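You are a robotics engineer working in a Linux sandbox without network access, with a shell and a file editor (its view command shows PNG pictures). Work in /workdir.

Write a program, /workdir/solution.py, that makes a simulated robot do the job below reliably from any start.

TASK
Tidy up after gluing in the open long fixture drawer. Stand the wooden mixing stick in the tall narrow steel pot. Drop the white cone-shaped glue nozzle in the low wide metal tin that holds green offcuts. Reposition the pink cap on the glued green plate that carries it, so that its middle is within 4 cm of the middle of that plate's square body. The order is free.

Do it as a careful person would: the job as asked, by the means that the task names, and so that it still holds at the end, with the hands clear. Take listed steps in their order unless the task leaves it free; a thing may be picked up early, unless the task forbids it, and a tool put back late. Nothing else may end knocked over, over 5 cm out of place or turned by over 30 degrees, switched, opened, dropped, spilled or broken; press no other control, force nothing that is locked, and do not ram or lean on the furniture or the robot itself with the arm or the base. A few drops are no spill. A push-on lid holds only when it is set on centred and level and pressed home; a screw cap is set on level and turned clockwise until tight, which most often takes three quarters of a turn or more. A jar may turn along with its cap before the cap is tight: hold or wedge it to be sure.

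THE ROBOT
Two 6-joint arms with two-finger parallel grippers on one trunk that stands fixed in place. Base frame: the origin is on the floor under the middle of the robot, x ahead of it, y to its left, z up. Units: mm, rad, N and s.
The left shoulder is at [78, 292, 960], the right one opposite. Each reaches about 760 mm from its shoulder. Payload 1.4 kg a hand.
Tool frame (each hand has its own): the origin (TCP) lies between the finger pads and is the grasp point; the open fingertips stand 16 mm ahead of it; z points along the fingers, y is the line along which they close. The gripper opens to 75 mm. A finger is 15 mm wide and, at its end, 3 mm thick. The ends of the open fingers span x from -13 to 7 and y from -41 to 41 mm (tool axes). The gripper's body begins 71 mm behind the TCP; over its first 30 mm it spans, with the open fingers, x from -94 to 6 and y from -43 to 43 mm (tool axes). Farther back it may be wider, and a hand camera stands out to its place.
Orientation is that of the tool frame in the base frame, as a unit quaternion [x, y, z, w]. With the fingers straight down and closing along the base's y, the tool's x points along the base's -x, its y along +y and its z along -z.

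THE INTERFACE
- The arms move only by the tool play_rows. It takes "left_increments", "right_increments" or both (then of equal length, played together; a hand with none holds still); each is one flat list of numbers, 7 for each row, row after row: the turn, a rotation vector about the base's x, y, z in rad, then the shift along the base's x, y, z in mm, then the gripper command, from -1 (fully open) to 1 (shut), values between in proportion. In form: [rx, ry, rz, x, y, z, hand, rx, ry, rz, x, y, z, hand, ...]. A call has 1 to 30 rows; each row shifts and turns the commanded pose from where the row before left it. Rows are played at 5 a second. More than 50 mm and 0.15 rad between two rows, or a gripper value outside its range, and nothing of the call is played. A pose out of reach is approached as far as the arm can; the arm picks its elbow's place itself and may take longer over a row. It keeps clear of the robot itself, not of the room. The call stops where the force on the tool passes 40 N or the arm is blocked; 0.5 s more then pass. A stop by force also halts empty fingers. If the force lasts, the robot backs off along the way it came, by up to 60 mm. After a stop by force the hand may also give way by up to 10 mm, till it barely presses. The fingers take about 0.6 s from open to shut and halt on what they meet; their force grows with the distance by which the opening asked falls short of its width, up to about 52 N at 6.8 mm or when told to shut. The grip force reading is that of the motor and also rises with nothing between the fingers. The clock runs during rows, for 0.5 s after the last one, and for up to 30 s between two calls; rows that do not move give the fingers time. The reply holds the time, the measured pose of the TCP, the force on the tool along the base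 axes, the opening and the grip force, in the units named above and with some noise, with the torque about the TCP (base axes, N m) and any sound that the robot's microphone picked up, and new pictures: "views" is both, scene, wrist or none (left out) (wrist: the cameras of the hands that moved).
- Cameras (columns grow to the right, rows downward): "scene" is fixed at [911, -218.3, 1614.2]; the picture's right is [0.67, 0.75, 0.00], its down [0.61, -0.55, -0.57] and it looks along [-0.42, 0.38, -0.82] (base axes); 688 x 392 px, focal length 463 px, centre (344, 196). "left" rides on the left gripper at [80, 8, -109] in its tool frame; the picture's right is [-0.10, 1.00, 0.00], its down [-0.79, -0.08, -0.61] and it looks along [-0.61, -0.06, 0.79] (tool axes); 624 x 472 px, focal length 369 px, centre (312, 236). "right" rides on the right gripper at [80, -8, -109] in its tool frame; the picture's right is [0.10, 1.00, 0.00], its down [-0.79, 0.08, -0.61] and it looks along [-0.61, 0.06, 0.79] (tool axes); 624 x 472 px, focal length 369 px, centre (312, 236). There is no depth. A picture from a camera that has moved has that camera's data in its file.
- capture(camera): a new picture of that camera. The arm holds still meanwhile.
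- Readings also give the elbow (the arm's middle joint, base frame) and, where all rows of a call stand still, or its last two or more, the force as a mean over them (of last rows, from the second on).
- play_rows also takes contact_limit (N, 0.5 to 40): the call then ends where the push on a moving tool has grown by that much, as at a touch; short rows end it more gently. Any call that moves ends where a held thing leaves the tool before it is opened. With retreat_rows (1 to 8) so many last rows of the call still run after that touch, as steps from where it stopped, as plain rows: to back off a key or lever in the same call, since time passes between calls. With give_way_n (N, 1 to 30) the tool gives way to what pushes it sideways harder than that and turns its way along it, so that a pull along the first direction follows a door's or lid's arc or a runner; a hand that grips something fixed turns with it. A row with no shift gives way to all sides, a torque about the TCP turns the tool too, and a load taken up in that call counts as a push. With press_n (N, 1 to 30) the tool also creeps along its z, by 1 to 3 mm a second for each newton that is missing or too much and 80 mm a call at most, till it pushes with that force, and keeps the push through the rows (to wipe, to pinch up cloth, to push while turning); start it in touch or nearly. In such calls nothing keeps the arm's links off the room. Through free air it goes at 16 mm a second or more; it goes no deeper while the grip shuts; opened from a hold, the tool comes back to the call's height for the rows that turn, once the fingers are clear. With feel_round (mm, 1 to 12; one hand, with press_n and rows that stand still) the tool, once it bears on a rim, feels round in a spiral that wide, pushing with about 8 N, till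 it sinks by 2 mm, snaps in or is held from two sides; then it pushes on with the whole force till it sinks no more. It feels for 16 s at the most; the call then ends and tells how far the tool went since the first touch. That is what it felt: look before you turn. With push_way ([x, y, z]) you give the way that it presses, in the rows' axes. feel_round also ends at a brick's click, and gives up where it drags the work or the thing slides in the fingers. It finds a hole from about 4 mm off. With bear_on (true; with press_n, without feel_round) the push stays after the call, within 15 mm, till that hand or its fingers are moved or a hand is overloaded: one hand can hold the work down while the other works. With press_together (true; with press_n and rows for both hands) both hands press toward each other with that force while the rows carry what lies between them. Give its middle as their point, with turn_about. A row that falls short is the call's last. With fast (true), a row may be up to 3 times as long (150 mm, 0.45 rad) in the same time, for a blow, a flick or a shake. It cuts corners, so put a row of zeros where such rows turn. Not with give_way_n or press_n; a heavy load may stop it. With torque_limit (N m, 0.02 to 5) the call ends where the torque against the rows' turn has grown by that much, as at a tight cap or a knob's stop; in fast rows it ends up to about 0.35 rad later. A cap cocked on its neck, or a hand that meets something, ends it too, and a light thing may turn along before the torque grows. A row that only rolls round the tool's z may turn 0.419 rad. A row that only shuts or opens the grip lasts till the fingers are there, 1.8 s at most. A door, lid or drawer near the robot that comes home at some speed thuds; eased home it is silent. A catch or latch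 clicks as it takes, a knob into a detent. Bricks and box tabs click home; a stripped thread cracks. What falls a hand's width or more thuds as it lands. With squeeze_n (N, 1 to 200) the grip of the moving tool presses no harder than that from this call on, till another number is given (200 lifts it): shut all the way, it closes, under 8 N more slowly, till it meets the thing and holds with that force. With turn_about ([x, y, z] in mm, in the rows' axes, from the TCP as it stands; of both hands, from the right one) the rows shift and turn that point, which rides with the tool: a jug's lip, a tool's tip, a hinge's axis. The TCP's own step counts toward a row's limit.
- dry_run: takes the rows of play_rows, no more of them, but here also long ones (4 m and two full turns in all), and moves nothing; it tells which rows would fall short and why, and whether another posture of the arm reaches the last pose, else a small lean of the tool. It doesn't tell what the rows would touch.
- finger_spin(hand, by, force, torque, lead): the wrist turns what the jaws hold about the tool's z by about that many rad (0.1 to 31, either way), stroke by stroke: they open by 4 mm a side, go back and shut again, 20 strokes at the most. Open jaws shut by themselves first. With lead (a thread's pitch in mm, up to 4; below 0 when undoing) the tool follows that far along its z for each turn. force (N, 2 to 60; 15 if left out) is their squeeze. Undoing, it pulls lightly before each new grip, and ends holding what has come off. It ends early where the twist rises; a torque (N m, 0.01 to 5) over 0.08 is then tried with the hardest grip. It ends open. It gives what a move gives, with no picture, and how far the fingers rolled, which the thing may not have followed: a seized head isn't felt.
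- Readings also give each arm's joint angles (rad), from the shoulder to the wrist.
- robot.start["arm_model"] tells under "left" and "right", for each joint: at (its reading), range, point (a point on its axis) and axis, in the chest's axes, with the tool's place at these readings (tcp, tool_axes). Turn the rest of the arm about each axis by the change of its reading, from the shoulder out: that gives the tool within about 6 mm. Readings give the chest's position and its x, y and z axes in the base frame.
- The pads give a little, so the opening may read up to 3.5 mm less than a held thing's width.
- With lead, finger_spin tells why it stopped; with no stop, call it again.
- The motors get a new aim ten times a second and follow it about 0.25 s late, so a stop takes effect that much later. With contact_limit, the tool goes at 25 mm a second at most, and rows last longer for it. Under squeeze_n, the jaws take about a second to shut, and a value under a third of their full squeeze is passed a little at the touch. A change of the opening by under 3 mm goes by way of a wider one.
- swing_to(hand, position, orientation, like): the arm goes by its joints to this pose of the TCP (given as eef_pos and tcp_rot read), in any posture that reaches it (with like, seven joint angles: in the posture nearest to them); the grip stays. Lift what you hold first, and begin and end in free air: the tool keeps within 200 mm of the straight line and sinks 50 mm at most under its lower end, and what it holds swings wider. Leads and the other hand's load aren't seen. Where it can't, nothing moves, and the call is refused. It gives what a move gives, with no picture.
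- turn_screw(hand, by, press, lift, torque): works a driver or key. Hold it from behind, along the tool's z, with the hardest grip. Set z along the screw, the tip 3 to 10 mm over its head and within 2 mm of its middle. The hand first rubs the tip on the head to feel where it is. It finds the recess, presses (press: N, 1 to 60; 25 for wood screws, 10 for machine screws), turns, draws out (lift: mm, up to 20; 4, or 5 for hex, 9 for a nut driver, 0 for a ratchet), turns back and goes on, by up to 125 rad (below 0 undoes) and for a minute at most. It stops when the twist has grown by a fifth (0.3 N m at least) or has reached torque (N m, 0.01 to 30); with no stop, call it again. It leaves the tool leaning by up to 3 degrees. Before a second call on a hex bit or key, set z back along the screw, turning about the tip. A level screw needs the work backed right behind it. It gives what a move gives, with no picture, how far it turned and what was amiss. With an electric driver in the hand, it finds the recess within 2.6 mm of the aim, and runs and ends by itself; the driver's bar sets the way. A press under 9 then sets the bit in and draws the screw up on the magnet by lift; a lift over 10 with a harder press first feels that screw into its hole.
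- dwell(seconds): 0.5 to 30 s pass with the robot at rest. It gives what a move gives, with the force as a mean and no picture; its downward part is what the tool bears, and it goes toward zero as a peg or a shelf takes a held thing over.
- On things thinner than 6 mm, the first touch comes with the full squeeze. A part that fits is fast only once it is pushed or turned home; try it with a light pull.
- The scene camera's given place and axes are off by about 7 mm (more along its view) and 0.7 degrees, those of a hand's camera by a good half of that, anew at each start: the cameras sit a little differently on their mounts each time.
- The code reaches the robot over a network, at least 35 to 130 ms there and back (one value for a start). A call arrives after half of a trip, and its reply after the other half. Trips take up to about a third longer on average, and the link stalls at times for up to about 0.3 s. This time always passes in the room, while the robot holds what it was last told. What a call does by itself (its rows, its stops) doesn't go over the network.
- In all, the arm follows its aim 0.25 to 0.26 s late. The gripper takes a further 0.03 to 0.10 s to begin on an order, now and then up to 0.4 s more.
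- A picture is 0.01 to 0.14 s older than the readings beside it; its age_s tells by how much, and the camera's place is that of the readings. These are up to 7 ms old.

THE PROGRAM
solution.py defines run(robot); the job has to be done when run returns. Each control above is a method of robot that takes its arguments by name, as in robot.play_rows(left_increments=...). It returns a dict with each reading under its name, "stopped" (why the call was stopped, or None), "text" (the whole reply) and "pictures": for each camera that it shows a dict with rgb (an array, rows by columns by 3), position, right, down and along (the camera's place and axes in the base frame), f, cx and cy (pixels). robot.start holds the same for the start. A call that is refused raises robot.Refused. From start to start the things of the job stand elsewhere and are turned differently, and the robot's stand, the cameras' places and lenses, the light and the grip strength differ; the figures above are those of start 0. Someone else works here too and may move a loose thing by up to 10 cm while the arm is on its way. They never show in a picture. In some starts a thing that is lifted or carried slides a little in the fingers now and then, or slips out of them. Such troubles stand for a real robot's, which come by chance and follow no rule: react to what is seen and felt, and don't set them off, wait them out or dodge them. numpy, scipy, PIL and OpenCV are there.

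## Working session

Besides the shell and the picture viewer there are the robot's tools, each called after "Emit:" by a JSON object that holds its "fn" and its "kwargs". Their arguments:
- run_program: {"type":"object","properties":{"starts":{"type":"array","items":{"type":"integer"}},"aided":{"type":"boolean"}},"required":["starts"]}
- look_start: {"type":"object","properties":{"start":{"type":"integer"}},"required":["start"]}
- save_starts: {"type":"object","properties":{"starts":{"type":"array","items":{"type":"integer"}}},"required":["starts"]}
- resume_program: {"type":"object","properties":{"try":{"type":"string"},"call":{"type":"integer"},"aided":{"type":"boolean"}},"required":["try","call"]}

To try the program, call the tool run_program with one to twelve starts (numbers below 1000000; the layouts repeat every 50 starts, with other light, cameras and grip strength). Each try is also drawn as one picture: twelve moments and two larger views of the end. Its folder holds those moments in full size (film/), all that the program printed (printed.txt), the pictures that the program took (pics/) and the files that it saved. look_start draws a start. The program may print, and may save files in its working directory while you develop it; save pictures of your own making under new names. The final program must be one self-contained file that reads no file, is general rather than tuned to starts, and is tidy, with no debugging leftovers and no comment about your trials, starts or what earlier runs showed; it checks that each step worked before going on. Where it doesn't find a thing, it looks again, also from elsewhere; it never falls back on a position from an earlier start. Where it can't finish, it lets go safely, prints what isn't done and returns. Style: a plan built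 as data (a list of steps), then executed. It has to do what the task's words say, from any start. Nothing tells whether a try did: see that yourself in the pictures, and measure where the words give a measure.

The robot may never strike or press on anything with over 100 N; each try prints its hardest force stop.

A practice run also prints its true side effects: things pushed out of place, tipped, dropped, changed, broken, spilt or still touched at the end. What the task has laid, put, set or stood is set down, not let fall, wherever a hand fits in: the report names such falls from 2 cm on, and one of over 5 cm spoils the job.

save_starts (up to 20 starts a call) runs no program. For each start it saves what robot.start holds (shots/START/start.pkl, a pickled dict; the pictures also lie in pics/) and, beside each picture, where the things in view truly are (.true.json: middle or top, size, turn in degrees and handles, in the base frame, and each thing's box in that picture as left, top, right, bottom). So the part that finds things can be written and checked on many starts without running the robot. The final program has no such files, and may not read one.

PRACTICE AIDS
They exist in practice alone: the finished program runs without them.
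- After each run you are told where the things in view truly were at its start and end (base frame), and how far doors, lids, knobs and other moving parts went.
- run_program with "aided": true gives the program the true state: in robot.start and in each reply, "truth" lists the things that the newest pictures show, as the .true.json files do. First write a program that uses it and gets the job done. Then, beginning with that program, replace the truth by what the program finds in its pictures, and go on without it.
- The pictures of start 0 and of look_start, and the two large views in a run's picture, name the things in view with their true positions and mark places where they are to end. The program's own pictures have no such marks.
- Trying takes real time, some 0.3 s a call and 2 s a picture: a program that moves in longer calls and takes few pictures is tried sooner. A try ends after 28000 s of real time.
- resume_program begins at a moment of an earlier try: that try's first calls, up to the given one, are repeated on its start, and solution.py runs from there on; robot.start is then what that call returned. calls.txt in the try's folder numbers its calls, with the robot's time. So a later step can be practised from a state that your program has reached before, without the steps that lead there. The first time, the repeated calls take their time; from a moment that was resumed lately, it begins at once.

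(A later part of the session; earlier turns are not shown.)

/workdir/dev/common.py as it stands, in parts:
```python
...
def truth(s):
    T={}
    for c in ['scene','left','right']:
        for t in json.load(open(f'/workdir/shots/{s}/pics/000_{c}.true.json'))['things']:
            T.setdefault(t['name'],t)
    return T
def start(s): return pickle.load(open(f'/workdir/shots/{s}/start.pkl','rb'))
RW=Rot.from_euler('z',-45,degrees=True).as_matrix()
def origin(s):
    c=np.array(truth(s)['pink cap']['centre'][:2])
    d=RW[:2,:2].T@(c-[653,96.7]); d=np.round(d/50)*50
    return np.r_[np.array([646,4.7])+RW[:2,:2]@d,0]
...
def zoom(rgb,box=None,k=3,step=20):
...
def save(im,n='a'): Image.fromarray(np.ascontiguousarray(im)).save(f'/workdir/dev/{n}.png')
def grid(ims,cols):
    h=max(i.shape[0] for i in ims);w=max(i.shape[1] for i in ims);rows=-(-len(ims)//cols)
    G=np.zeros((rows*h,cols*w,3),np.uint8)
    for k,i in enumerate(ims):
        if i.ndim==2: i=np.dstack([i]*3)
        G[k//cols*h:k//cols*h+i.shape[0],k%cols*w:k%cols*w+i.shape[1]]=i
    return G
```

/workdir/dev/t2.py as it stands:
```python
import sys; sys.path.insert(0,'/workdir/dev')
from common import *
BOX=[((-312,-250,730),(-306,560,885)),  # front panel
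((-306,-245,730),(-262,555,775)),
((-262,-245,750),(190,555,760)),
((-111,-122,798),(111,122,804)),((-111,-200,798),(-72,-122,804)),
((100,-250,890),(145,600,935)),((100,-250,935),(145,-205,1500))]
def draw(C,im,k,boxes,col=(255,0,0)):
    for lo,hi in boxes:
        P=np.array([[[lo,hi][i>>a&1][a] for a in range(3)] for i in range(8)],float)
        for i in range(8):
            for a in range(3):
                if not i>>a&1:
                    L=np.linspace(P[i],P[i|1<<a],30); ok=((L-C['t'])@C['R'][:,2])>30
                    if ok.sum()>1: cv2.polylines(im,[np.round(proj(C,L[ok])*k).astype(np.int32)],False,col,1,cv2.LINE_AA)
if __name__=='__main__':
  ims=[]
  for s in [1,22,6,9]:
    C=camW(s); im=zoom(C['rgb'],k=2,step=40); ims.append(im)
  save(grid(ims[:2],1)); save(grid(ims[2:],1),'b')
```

View /workdir/dev/a.png

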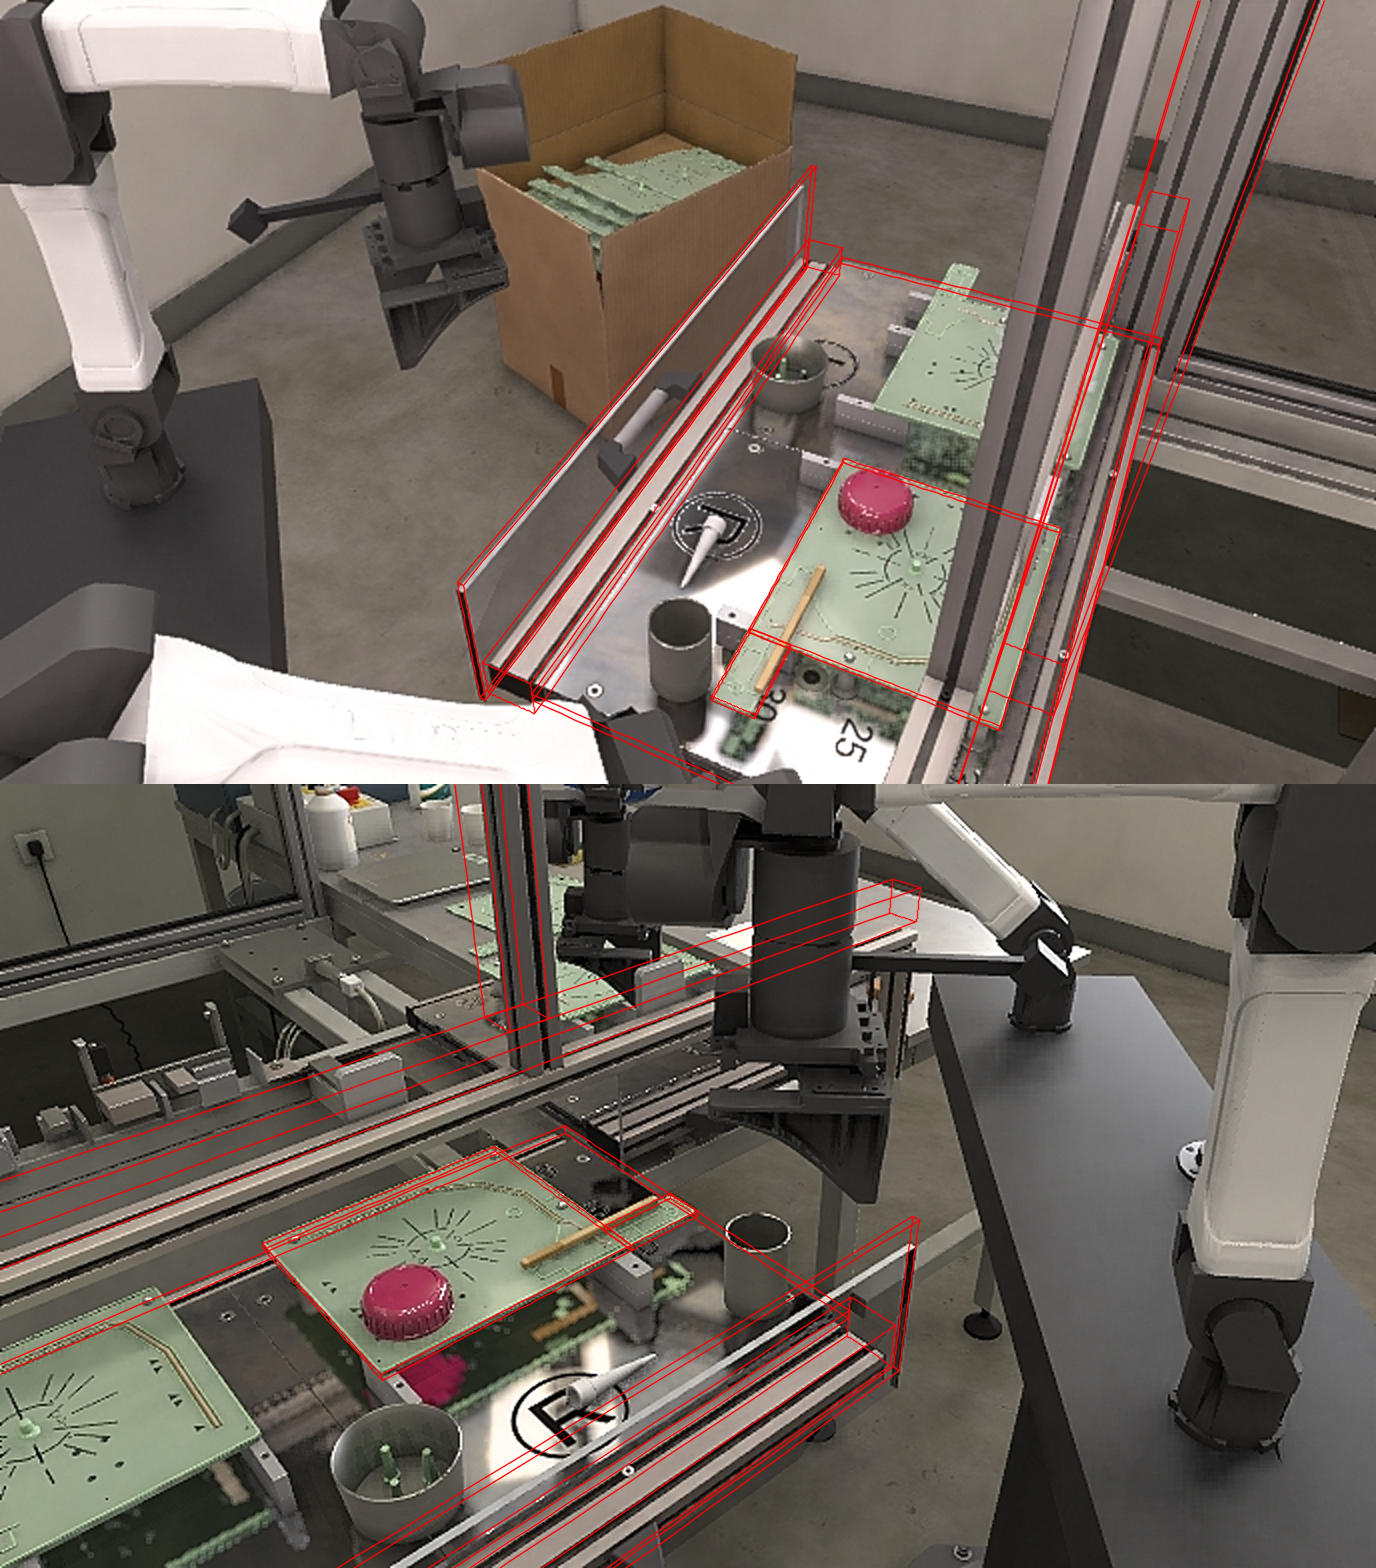

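```bash
cd /workdir; cat > dev/t4.py <<'E'
import sys; sys.path.insert(0,'/workdir/dev')
from common import *
from t2 import draw
CC=pickle.load(open('dev/CC.pkl','rb'))
BOX=[((-329,-238,720),(-323,537,866)),((-323,-230,730),(-263,530,760)),((-263,-230,750),(160,530,760)),
((-111,-122,798),(111,122,804)),((-111,-200,798),(-72,-122,804)),
((63,-760,866),(93,600,896)),((63,-175,896),(93,-145,1500)),((93,-10,870),(105,50,935)),
((-143,-106,760),(-100,-88,798)),((-143,105,760),(-100,123,798))]
ims=[]
for s in CC:
    im=zoom(CC[s]['rgb'],k=2,step=0); draw(CC[s],im,2,BOX); ims.append(im)
save(grid(ims[1:],1))
E
python3 dev/t4.py
```

```text
(no output)
```

View /workdir/dev/a.png

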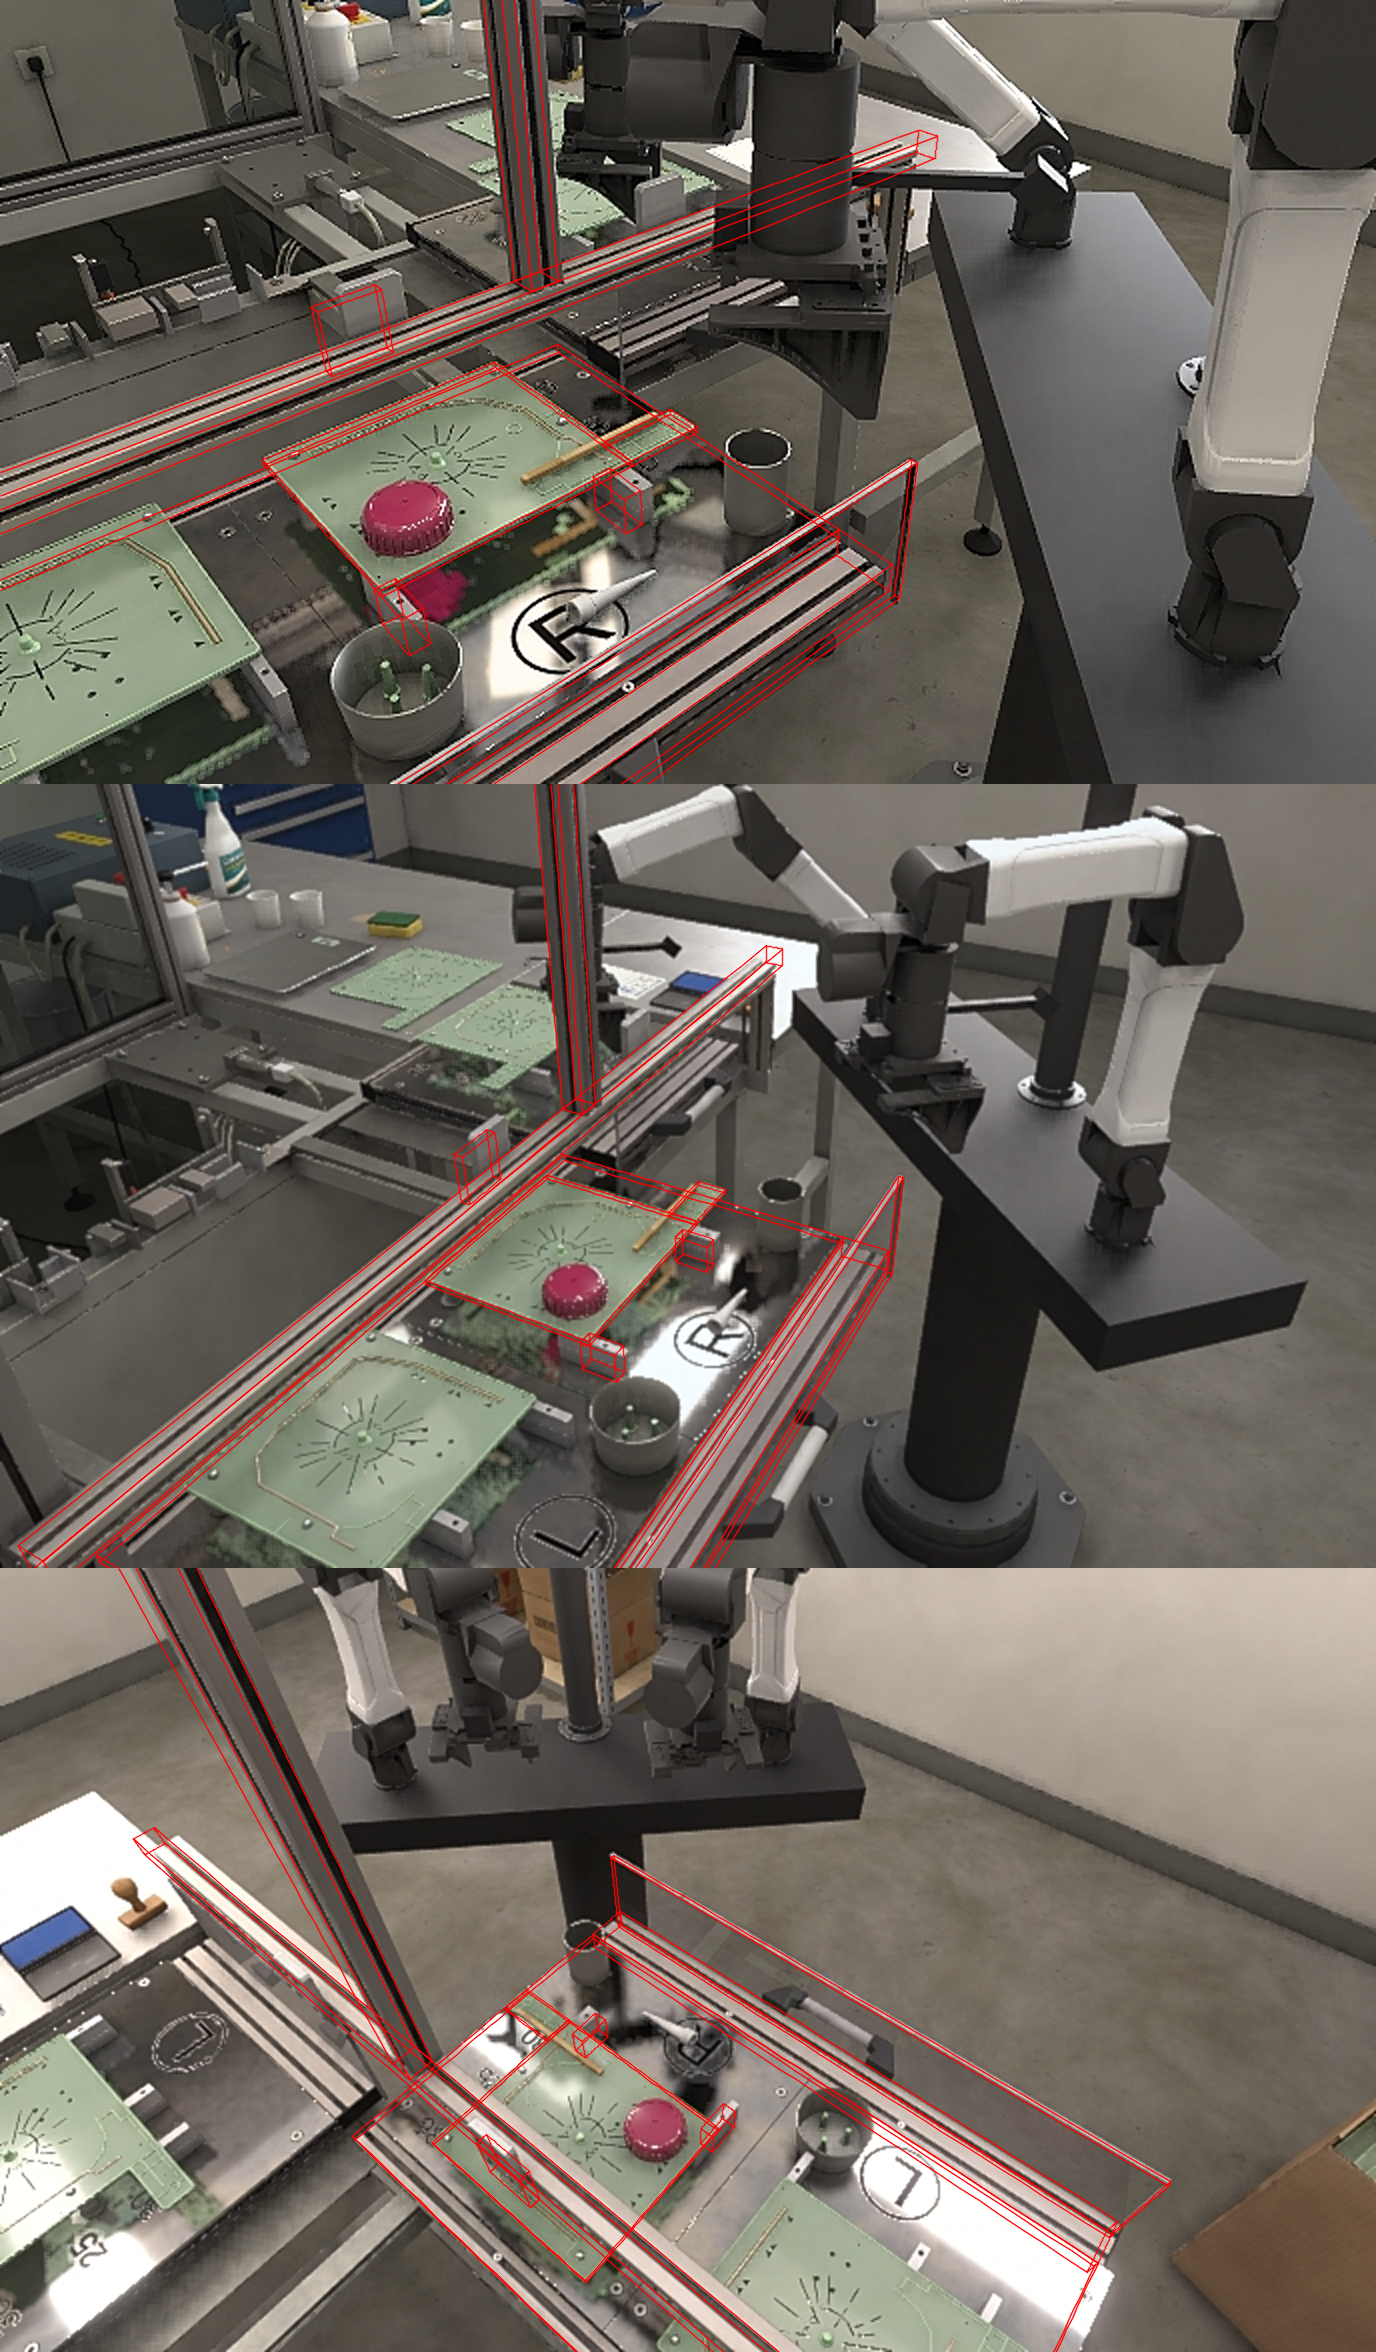

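```bash
cd /workdir; cat > dev/kin.py <<'E'
import numpy as np
from scipy.spatial.transform import Rotation as Rot
def unit(v):
    v=np.asarray(v,float); return v/np.linalg.norm(v,axis=-1,keepdims=True)
class Arm:
    def __init__(s,start,side='left'):
        m=start['arm_model'][side]; ch=np.array(start['chest position'])
        P=np.array(m['point'])+ch; A=np.array(m['axis']); s.at=np.array(m['at'])
        s.P,s.A=P,A; s.tcp=np.array(m['tcp'])+ch; s.R0=np.array(m['tool_axes']).T
        s.range=np.array(m['range'])[[0,1,3,4,5,6]]
        s.base=np.array([P[0,0],P[0,1],P[1,2]]); s.r0=np.linalg.norm(P[1]-s.base)
        s.l1=np.linalg.norm(P[3]-P[1]); s.l2=np.linalg.norm(P[4]-P[3])
        d=P[4]-P[3]; s.bend=s.at[1]+s.at[3]-np.arctan2(np.hypot(*d[:2]),d[2])
        s.l3=abs((P[5]-P[4])@np.cross(A[4],A[5]))
        w=P[5]+A[5]*((P[4]-P[5])@A[5]); s.off=s.R0.T@(s.tcp-w)
    def fk_model(s,q7):
        p=s.tcp.copy();R=s.R0.copy()
        for j in [6,5,4,3,1,0]:
            Q=Rot.from_rotvec(s.A[j]*(q7[j]-s.at[j])).as_matrix(); p=s.P[j]+Q@(p-s.P[j]);R=Q@R
        return p,R
    def ik(s,p,R):
        w=p-R@s.off-s.base; az=np.arctan2(w[...,1],w[...,0]); c,n=np.cos(az),np.sin(az)
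        rad=np.stack([c,n,0*c],-1); tan=np.stack([-n,c,0*c],-1); z=R[...,2]
        zr,zt=(z*rad).sum(-1),(z*tan).sum(-1)
        ph=np.arctan2(zr,-z[...,2]); q5=np.pi/2+np.arcsin(np.clip(zt,-1,1))
        r=np.hypot(w[...,0],w[...,1])-s.r0-s.l3*np.sin(ph); h=w[...,2]+s.l3*np.cos(ph)
        D=np.hypot(r,h); ce=(D*D-s.l1**2-s.l2**2)/(2*s.l1*s.l2); e=np.arccos(np.clip(ce,-1,1))
        q1=np.arctan2(r,h)-np.arctan2(s.l2*np.sin(e),s.l1+s.l2*np.cos(e)); q3=e+s.bend; q4=np.pi-ph-q1-q3
        ax5=rad*np.cos(ph)[...,None]+np.array([0,0,1])*np.sin(ph)[...,None]
        q6=np.arctan2(-(R[...,1]*ax5).sum(-1),-(R[...,0]*ax5).sum(-1))
        return np.stack([-az,q1,q3,q4,q5,q6],-1),s.l1+s.l2-D
if __name__=='__main__':
    import sys; sys.path.insert(0,'/workdir/dev')
    from common import *
    for st in [0,5]:
        S=start(st);a=Arm(S); print(a.base,a.r0,a.l1,a.l2,a.bend,a.l3,a.off)
    rng=np.random.default_rng(0)
    for i in range(5):
        q=a.at+rng.uniform(-.6,.6,7); q[2]=0; q[4]-=.5; p,R=a.fk_model(q); print(q[[0,1,3,4,5,6]].round(3),a.ik(p,R)[0].round(3))
E
python3 dev/kin.py
```

```text
[ 60.  299.9 960. ] 19.9849943707773 264.0512260906962 252.2311836391369 0.23992202643637328 73.9368748780001 [ 4.39825292e+01 -1.07128355e-02  1.66354106e+02]
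[ 60. 300. 960.] 19.964969321288724 263.9956060240397 252.1871130728135 0.2403359041527462 74.06067105600013 [ 4.39752682e+01 -3.37386677e-02  1.66236089e+02]
[ 0.356 -0.153  0.931  1.384  2.072  0.32 ] [ 0.356 -0.153  0.931  1.384  2.072  0.32 ]
[ 0.467  0.175  1.89   0.412  2.005 -0.368] [ 0.467  0.175  1.89   0.412  2.005 -0.368]
[ 0.467 -0.266  1.561  0.768  1.484 -0.374] [ 0.467 -0.266  1.561  0.768  1.483 -0.374]
[-0.259  0.328  1.65   0.869  2.173  0.769] [-0.259  0.328  1.65   0.869  2.173  0.769]
[0.414 0.303 1.378 0.57  1.842 0.223] [0.414 0.304 1.378 0.571 1.842 0.222]
```

```bash
cd /workdir; cat > dev/t5.py <<'E'
import sys; sys.path.insert(0,'/workdir/dev')
from common import *
from t2 import draw
CC=pickle.load(open('dev/CC.pkl','rb'))
ims=[]
for s,box in [(1,(90,0,300,200)),(22,(300,0,560,220)),(6,(390,0,600,200)),(9,(180,0,390,130))]:
    C=CC[s];S=start(s); p=RW.T@(np.array(S['left_eef_pos'])-origin(s)); R=RW.T@Rot.from_quat(S['left_tcp_rot']).as_matrix()
    Ct=dict(C,R=R.T@C['R'],t=R.T@(C['t']-p),c=C['c']-box[:2])
    im=zoom(C['rgb'],box,k=4,step=0)
    draw(Ct,im,4,[((-94,-43,-101),(6,43,-71)),((-13,-41,0),(7,41,16)),((68,-4,-121),(92,20,-97)),((-74,-30,-190),(-14,30,-101)),((-140,-30,-198),(-74,30,-135)),((-74,-35,-275),(-14,35,-205))])
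    ims.append(im)
save(grid(ims,2))
E
python3 dev/t5.py
```

```text
(no output)
```

View /workdir/dev/a.png

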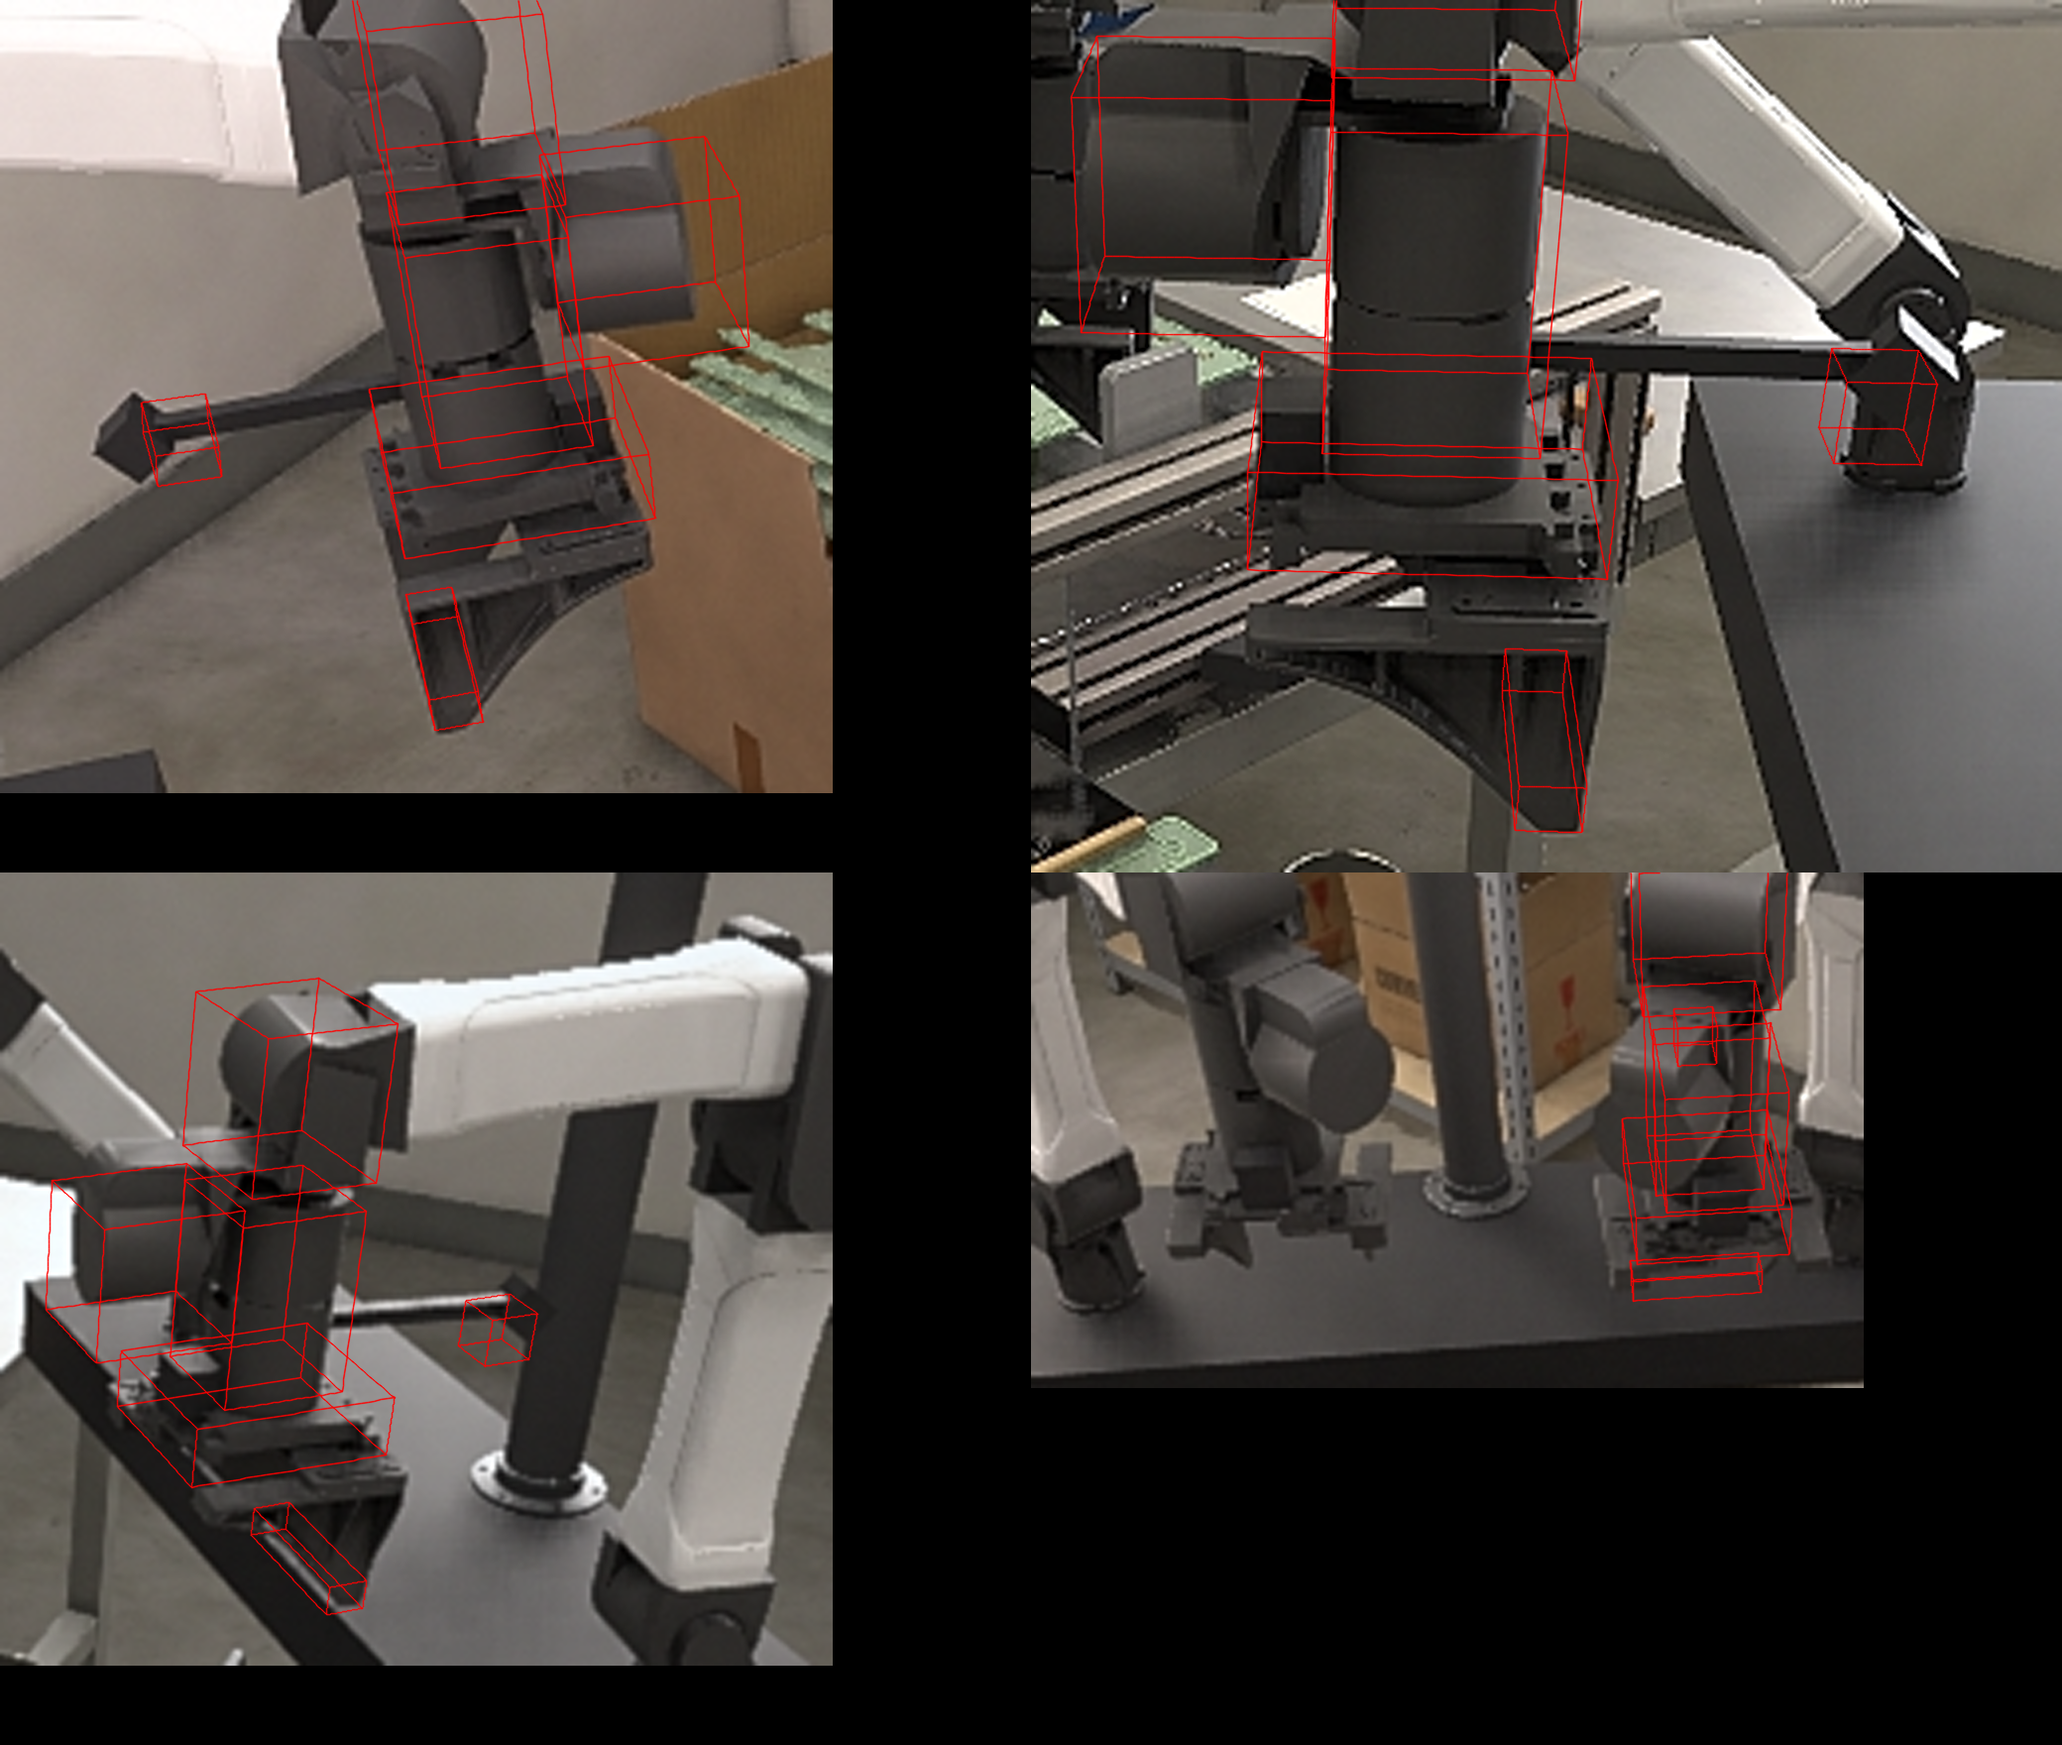

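```bash
cd /workdir; cat > dev/plan0.py <<'E'
import sys; sys.path.insert(0,'/workdir/dev')
from common import *
from kin import *
BOX=np.array([((-329,-238,700),(-323,537,866)),((-323,-230,700),(160,530,760)),
((-111,-122,760),(111,122,804)),((-111,-200,798),(-72,-122,804)),((-111,205,760),(111,530,804)),
((63,-760,866),(93,600,896)),((63,-175,896),(93,-145,1600)),((93,-40,870),(110,50,940)),
((-146,-110,760),(-100,-88,798)),((-146,100,760),(-100,125,798))],float)
def hand(w):
    S=[];h=w/2
    for s in(-1,1):
        for z,xs,t in[(-15,(2,-22),5),(-30,(0,-20,-40),8),(-50,(-3,-30,-55,-82),11)]:
            S+=[(x,s*(h+t),z,t) for x in xs]
        S+=[(x,s*max(h+12,30),-80,16) for x in(-10,-44,-80)]
    S+=[(x,0,-82,18) for x in(-10,-44,-80)]+[(-44,0,z,31) for z in(-110,-140,-170)]+[(x,5,-121,7) for x in(0,20,40,60)]+[(87,8,-118,18)]
    return np.array(S,float)
def sdf(P,cyl):
    c=BOX.mean(1);h=(BOX[:,1]-BOX[:,0])/2
    d=np.abs(P[...,None,:]-c)-h; D=(np.linalg.norm(np.maximum(d,0),axis=-1)+np.minimum(d.max(-1),0)).min(-1)
    for x,y,r,top in cyl:
        a=np.hypot(P[...,0]-x,P[...,1]-y)-r;b=P[...,2]-top
        D=np.minimum(D,np.hypot(np.maximum(a,0),np.maximum(b,0))+np.minimum(np.maximum(a,b),0))
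    return D
class W:
    def __init__(s,st):
        s.S=start(st);s.a=Arm(s.S);s.o=origin(st);T=truth(st);w=lambda n:RW.T@(np.array(T[n]['centre'])-s.o)
        s.pot,s.tin,s.cap=w('stick pot'),w('scrap tin'),w('pink cap')
        s.cyl=[(*s.pot[:2],28,835),(*s.tin[:2],45,810),(*s.cap[:2],37,828)]
    def ev(s,p,R,w,cyl=None):
        q,slack=s.a.ik(p@RW.T+s.o,RW@R)
        jm=np.minimum(q-s.a.range[:,0],s.a.range[:,1]-q).min(-1)
        H=hand(w);P=p[...,None,:]+np.einsum('...ij,kj->...ki',R,H[:,:3])
        cl=(sdf(P,s.cyl if cyl is None else cyl)-H[:,3]+(-0.06*np.linalg.norm(H[:,:3],axis=1))).min(-1)
        return q,slack,jm,cl
def fr(z,y):
    z=unit(z);y=unit(y-z*(y*z).sum(-1,keepdims=True));return np.stack([np.cross(y,z),y,z],-1)
def grasps(axis,tilts,leans):
    # axis: direction from the grip to the end that goes down
    out=[];side=np.cross([0,0,1],axis)
    for sg in(1,-1):
      for t in tilts:
        for l in leans:
            z=np.sin(np.radians(t))*axis+np.cos(np.radians(t))*np.array([0,0,-1.])
            R=Rot.from_rotvec(axis*np.radians(l)).as_matrix()@fr(z,side*sg); out.append((sg,t,l,R))
    return out
def score(q,slack,jm,cl): return np.minimum(np.minimum(slack*1.5,jm*150),cl+8)
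def places(dt,leans,n=24):
    # orientations that put the tool-frame direction dt at a lean from straight down
    Rs=[];L=[]
    R0=Rot.align_vectors([[0,0,-1]],[dt])[0]
    for l in leans:
        for b in (np.arange(0,360,30) if l else [0]):
            Q=Rot.from_rotvec(np.radians(l)*np.array([np.cos(np.radians(b)),np.sin(np.radians(b)),0]))
            Rs.append((Q*Rot.from_euler('z',np.arange(n)*360/n,degrees=True)*R0).as_matrix());L+=[l]*n
    return np.concatenate(Rs),np.array(L)
if __name__=='__main__':
  np.set_printoptions(precision=2,suppress=True,linewidth=200)
  for st in [0,1,2,3,6,21,27,23]:
    w=W(st);print('start',st)
    for name,c,z,opts,reach,depth,tgt,leans,op in [('stick',(-77,-105.5),818,[(1,-40),(-1,40)],115,765,w.pot,[0,10,20],25),('noz base-down',(-202,-32),775,[(1,5)],40,770,w.tin,[0,20,40,55],35),('noz tip-down',(-202,-32),775,[(-1,28)],70,770,w.tin,[0,20,40,55],35)]:
      for sg,off in opts:
        res=[]
        ax=np.array([0,sg,0.]);p=np.array([c[0],c[1]+off,z])
        for g,t,l,R in grasps(ax,range(-45,61,15),[-30,-20,-10,0,10,20,30]):
            e=w.ev(p,R,op); s1=score(*e)
            if s1<0: continue
            Rs,L=places(R.T@ax,leans);d=Rs@(R.T@ax)
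            mid=np.array([tgt[0],tgt[1],800 if name=='stick' else 790]); P=mid+d*((depth-mid[2])/d[:,2:]-reach)
            e2=w.ev(P,Rs,op); s2=score(*e2)-L*.1; k=s2.argmax()
            res.append((min(s1,s2[k])-abs(l)*.2,g,t,l,s1,s2[k],L[k],e[0],e2[0][k]))
        res.sort(key=lambda r:-r[0])
        for r in res[:1]: print('  ',name,sg,'%.1f g%d tilt %d lean %d s1 %.0f s2 %.0f L %d'%r[:7],r[7],r[8])
E
time python3 dev/plan0.py
```

```text
start 0
   stick 1 24.8 g-1 tilt 0 lean -10 s1 27 s2 41 L 20 [ 0.75  1.09  0.83  1.05  1.57 -1.6 ] [ 0.4   0.65  1.71  0.42  0.37 -1.18]
   stick -1 19.2 g-1 tilt 0 lean 20 s1 23 s2 41 L 20 [0.43 1.06 0.93 0.83 1.45 1.23] [ 0.4   0.65  1.71  0.42  0.37 -1.18]
   noz base-down 1 -3.9 g-1 tilt 0 lean 0 s1 1 s2 -4 L 40 [ 0.48  0.85  1.44  0.84  1.57 -1.88] [ 0.09  0.84  1.58 -0.12  1.84  0.23]
   noz tip-down -1 21.2 g-1 tilt 15 lean 0 s1 21 s2 32 L 20 [0.19 1.27 0.71 1.32 1.36 0.96] [0.17 0.89 1.33 0.23 2.31 0.69]
start 1
   stick 1 13.4 g-1 tilt 15 lean -20 s1 17 s2 49 L 0 [ 0.74  1.22  0.67  0.88  1.82 -1.61] [ 0.87  0.68  1.82 -0.37  2.64  0.51]
   stick -1 13.0 g-1 tilt -15 lean 30 s1 19 s2 22 L 20 [0.43 1.11 0.89 0.56 1.65 1.26] [ 0.87  0.92  1.59 -0.54  2.94  0.3 ]
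   noz base-down 1 -0.2 g-1 tilt 15 lean -10 s1 3 s2 2 L 20 [ 0.47  0.92  1.41  0.56  1.77 -1.88] [0.04 1.39 0.5  0.37 2.07 0.27]
   noz tip-down -1 11.8 g-1 tilt -15 lean 0 s1 12 s2 12 L 40 [0.3  1.28 0.59 1.14 1.8  1.07] [-0.02  1.23  0.92 -0.13  1.79  0.1 ]
start 2
   stick 1 30.1 g-1 tilt 0 lean 0 s1 30 s2 41 L 20 [ 0.75  1.03  0.92  1.19  1.57 -1.6 ] [ 0.31  0.56  1.84  0.61  0.35 -1.43]
   stick -1 24.8 g-1 tilt 0 lean 10 s1 27 s2 41 L 20 [0.41 1.   1.   0.98 1.51 1.2 ] [ 0.31  0.56  1.84  0.61  0.35 -1.43]
   noz base-down 1 -1.2 g1 tilt 45 lean -10 s1 4 s2 1 L 20 [0.52 0.58 2.1  0.06 2.28 1.23] [-0.17  1.13  0.92  1.05  1.14  1.67]
   noz tip-down -1 19.1 g-1 tilt 0 lean 0 s1 30 s2 19 L 40 [0.2  0.87 1.42 0.85 1.57 0.99] [ 0.07  0.73  1.69 -0.12  1.82  0.22]
start 3
   stick 1 18.4 g-1 tilt 0 lean -20 s1 22 s2 39 L 20 [ 0.76  1.17  0.72  0.9   1.56 -1.6 ] [0.93 0.71 1.59 0.56 2.79 1.18]
   stick -1 13.3 g-1 tilt 0 lean 30 s1 19 s2 39 L 20 [0.44 1.15 0.83 0.67 1.4  1.27] [0.93 0.71 1.59 0.56 2.79 1.18]
   noz base-down 1 -3.9 g-1 tilt 0 lean 0 s1 7 s2 -4 L 40 [ 0.51  1.05  1.06  1.03  1.57 -1.85] [0.1  1.   1.27 0.03 1.85 0.24]
   noz tip-down -1 13.0 g-1 tilt 0 lean 10 s1 27 s2 15 L 40 [0.28 1.08 1.02 0.89 1.49 1.07] [0.16 1.18 0.82 0.41 2.14 0.32]
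start 6
   stick 1 30.1 g-1 tilt 0 lean 0 s1 30 s2 44 L 10 [ 0.65  1.06  0.87  1.21  1.57 -1.7 ] [ 0.97  0.4   2.46 -0.8   2.76  0.46]
   stick -1 24.3 g-1 tilt -15 lean 10 s1 26 s2 34 L 20 [0.4  0.97 1.05 0.87 1.75 1.18] [ 0.95  0.55  2.48 -1.21  2.77  0.23]
   noz base-down 1 7.2 g-1 tilt 30 lean 0 s1 8 s2 7 L 20 [ 0.5   0.75  1.87  0.36  2.07 -1.89] [-0.08  0.92  1.29  0.24  1.69  0.14]
   noz tip-down -1 21.2 g-1 tilt 15 lean 0 s1 21 s2 32 L 20 [0.05 1.22 0.8  1.3  1.38 0.82] [0.02 0.89 1.36 0.11 2.2  0.54]
start 21
   stick 1 16.9 g1 tilt 30 lean -20 s1 21 s2 31 L 0 [0.67 1.17 0.73 0.83 2.05 1.44] [0.27 0.99 1.26 0.88 0.52 1.59]
   stick -1 13.0 g-1 tilt -15 lean 30 s1 19 s2 21 L 20 [0.43 1.11 0.89 0.56 1.65 1.26] [ 0.89  0.85  1.72 -0.58  2.96  0.33]
   noz base-down 1 -1.3 g-1 tilt 15 lean 0 s1 1 s2 -1 L 20 [ 0.49  1.07  1.11  0.89  1.82 -1.88] [-0.04  1.51  0.33  0.3   1.69  0.28]
   noz tip-down -1 11.6 g-1 tilt 0 lean 10 s1 18 s2 14 L 20 [0.2  1.25 0.68 1.06 1.47 0.99] [-0.    1.34  0.72 -0.12  1.82  0.09]
start 27
   stick 1 18.5 g-1 tilt 0 lean -20 s1 23 s2 44 L 10 [ 0.76  1.17  0.72  0.9   1.56 -1.6 ] [ 0.99  0.69  1.9  -0.5   2.78  0.49]
   stick -1 13.3 g-1 tilt 0 lean 30 s1 19 s2 44 L 10 [0.44 1.15 0.83 0.67 1.4  1.27] [ 0.99  0.69  1.9  -0.5   2.78  0.49]
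   noz base-down 1 3.9 g-1 tilt 15 lean 0 s1 4 s2 4 L 20 [ 0.59  1.02  1.2   0.87  1.83 -1.77] [0.01 1.26 0.79 0.15 1.79 0.16]
   noz tip-down -1 12.5 g-1 tilt 15 lean 20 s1 16 s2 25 L 20 [0.19 1.14 1.   0.86 1.16 0.95] [ 0.01  1.13  1.01 -0.03  1.94  0.49]
start 23
   stick 1 18.2 g-1 tilt 0 lean -20 s1 22 s2 39 L 20 [ 0.76  1.17  0.72  0.9   1.56 -1.6 ] [ 0.48  0.75  1.52  0.95  0.34 -1.74]
   stick -1 13.3 g-1 tilt 0 lean 30 s1 19 s2 39 L 20 [0.44 1.15 0.82 0.67 1.4  1.27] [ 0.48  0.75  1.52  0.95  0.34 -1.74]
   noz base-down 1 7.1 g-1 tilt 30 lean 0 s1 8 s2 7 L 0 [ 0.66  1.05  1.27  0.76  2.09 -1.71] [ 0.06  1.05  1.26 -0.19  1.85  0.16]
   noz tip-down -1 13.0 g-1 tilt 0 lean 10 s1 27 s2 15 L 40 [0.28 1.08 1.02 0.89 1.49 1.07] [0.03 1.23 0.73 0.34 1.94 0.52]
real	1m11.833s
user	0m58.663s
sys	0m9.881s
```

```bash
cd /workdir; cat > dev/xlib.py <<'E'
import numpy as np, pickle
from scipy.spatial.transform import Rotation as Rot
np.set_printoptions(precision=2,suppress=True,linewidth=200)
RW=Rot.from_euler('z',-45,degrees=True).as_matrix()
def unit(v):
    v=np.asarray(v,float); return v/np.linalg.norm(v,axis=-1,keepdims=True)
def fr(z,y):
    z=unit(z);y=np.asarray(y,float);y=unit(y-z*(y*z).sum(-1,keepdims=True));return np.stack([np.cross(y,z),y,z],-1)
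def ori(yaw,tilt=0,lean=0):
    # yaw: direction the camera looks toward (deg in drawer frame); tilt outward; lean sideways
    return Rot.from_euler('ZYX',[yaw,-tilt,lean],degrees=True).as_matrix()@np.diag([-1.,1,-1])
LOG=[]
class H:
    def __init__(s,robot,side,o):
        s.r=robot;s.side=side;s.o=o;s.g=-1;s.take(robot.start);s.cp,s.cR=s.p.copy(),s.R.copy()
    def take(s,d):
        s.d=d;s.p=RW.T@(np.array(d[s.side+'_eef_pos'])-s.o);s.R=RW.T@Rot.from_quat(d[s.side+'_tcp_rot']).as_matrix()
        s.f=RW.T@np.array(d[s.side+'_ft_force']);s.w=d[s.side+'_width']
    def go(s,p=None,R=None,g=None,step=35,n=None,tail=0,views=None,tag='',**kw):
        p=s.cp if p is None else np.array(p,float);R=s.cR if R is None else R
        if g is not None: s.g=g
        rv=Rot.from_matrix(R@s.cR.T).as_rotvec();d=p-s.cp
        n=n or int(max(1,np.ceil(np.linalg.norm(d)/step),np.ceil(np.linalg.norm(rv)/.12)))
        rows=[list(RW@rv/n)+list(RW@d/n)+[s.g]]*n+[[0]*6+[s.g]]*tail
        while rows:
            ch,rows=rows[:30],rows[30:]
            if views and not rows: kw['views']=views
            r=s.r.play_rows(**{s.side+'_increments':[float(x) for c in ch for x in c]},**kw)
            if r['stopped']: break
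        s.cp,s.cR=p,R; s.take(r)
        print(tag,'t%.1f'%r['t'],'cmd',p,'err',s.p-p,'rot',np.degrees(Rot.from_matrix(s.R@R.T).as_rotvec()),'F',s.f,'w',s.w,r[s.side+'_finger_force'],r['stopped'] or '')
        if r['stopped']: print(r['text'].split('\n')[-3:]); s.cp,s.cR=s.p.copy(),s.R.copy()
        if views: LOG.append(dict(r,tag=tag,o=s.o))
        return r
    def fix(s,p,R,n=2,**kw):
        for i in range(n):
            s.go(s.cp+(p-s.p),R@s.R.T@s.cR,n=1,tail=1,**(kw if i==n-1 else {}))
def setup(robot):
    T={t['name']:t for t in robot.start['truth']}
    c=np.array(T['pink cap']['centre'][:2]);d=np.round(RW[:2,:2].T@(c-[653,96.7])/50)*50
    o=np.r_[np.array([646,4.7])+RW[:2,:2]@d,0]
    L=H(robot,'left',o);Rr=H(robot,'right',o)
    if robot.start['right_eef_pos'][1]>-200: Rr.go(RW.T@(np.array([230,-330,1026])-o))
    return L,{n:RW.T@(np.array(t['centre'])-o) for n,t in T.items()}
def dump(): pickle.dump(LOG,open('log.pkl','wb'))
E
cat > dev/x1.py <<'E'
def run(robot):
    L,T=setup(robot)
    print(robot.start['truth'][0])
    L.go(tail=1);L.go(tail=1)
    L.go([-300,-100,1000],ori(20,0),views='wrist',tag='v0',tail=1)
    print(L.d['text'])
    L.go(tail=1);L.go(tail=1)
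    L.go([-220,-30,960],ori(20,0),views='wrist',tag='v1',tail=1)
    L.go([-180,60,940],ori(30,15),views='wrist',tag='v2',tail=1)
    L.go([-120,-30,930],ori(20,15),views='both',tag='v3',tail=1)
    L.go([-202,-4,900],ori(90,0),views='wrist',tag='v4',tail=1)
    L.go([-202,-4,820],ori(90,0),views='wrist',tag='v5',tail=1)
    L.fix([-202,-4,820],ori(90,0),n=4,views='both',tag='v6')
    L.go([-202,-4,900],ori(90,0))
    L.go([-77,-65,880],ori(90,0,-20),views='wrist',tag='v7',tail=1)
    L.go([-77,-65,850],ori(90,0,-20),views='both',tag='v8',tail=1)
    L.go([-100,-65,920],ori(40,20,0),tail=1)
    L.go([-85,45,880],ori(25,35,0),views='both',tag='v9',tail=1)
    L.go([T['scrap tin'][0],T['scrap tin'][1],900],ori(60,25,0),views='both',tag='v10',tail=1)
    L.go([T['stick pot'][0],T['stick pot'][1],930],ori(10,0,0),views='wrist',tag='v11',tail=1)
    dump()
E
cat dev/xlib.py dev/x1.py > solution.py
```

```text
(no output)
```

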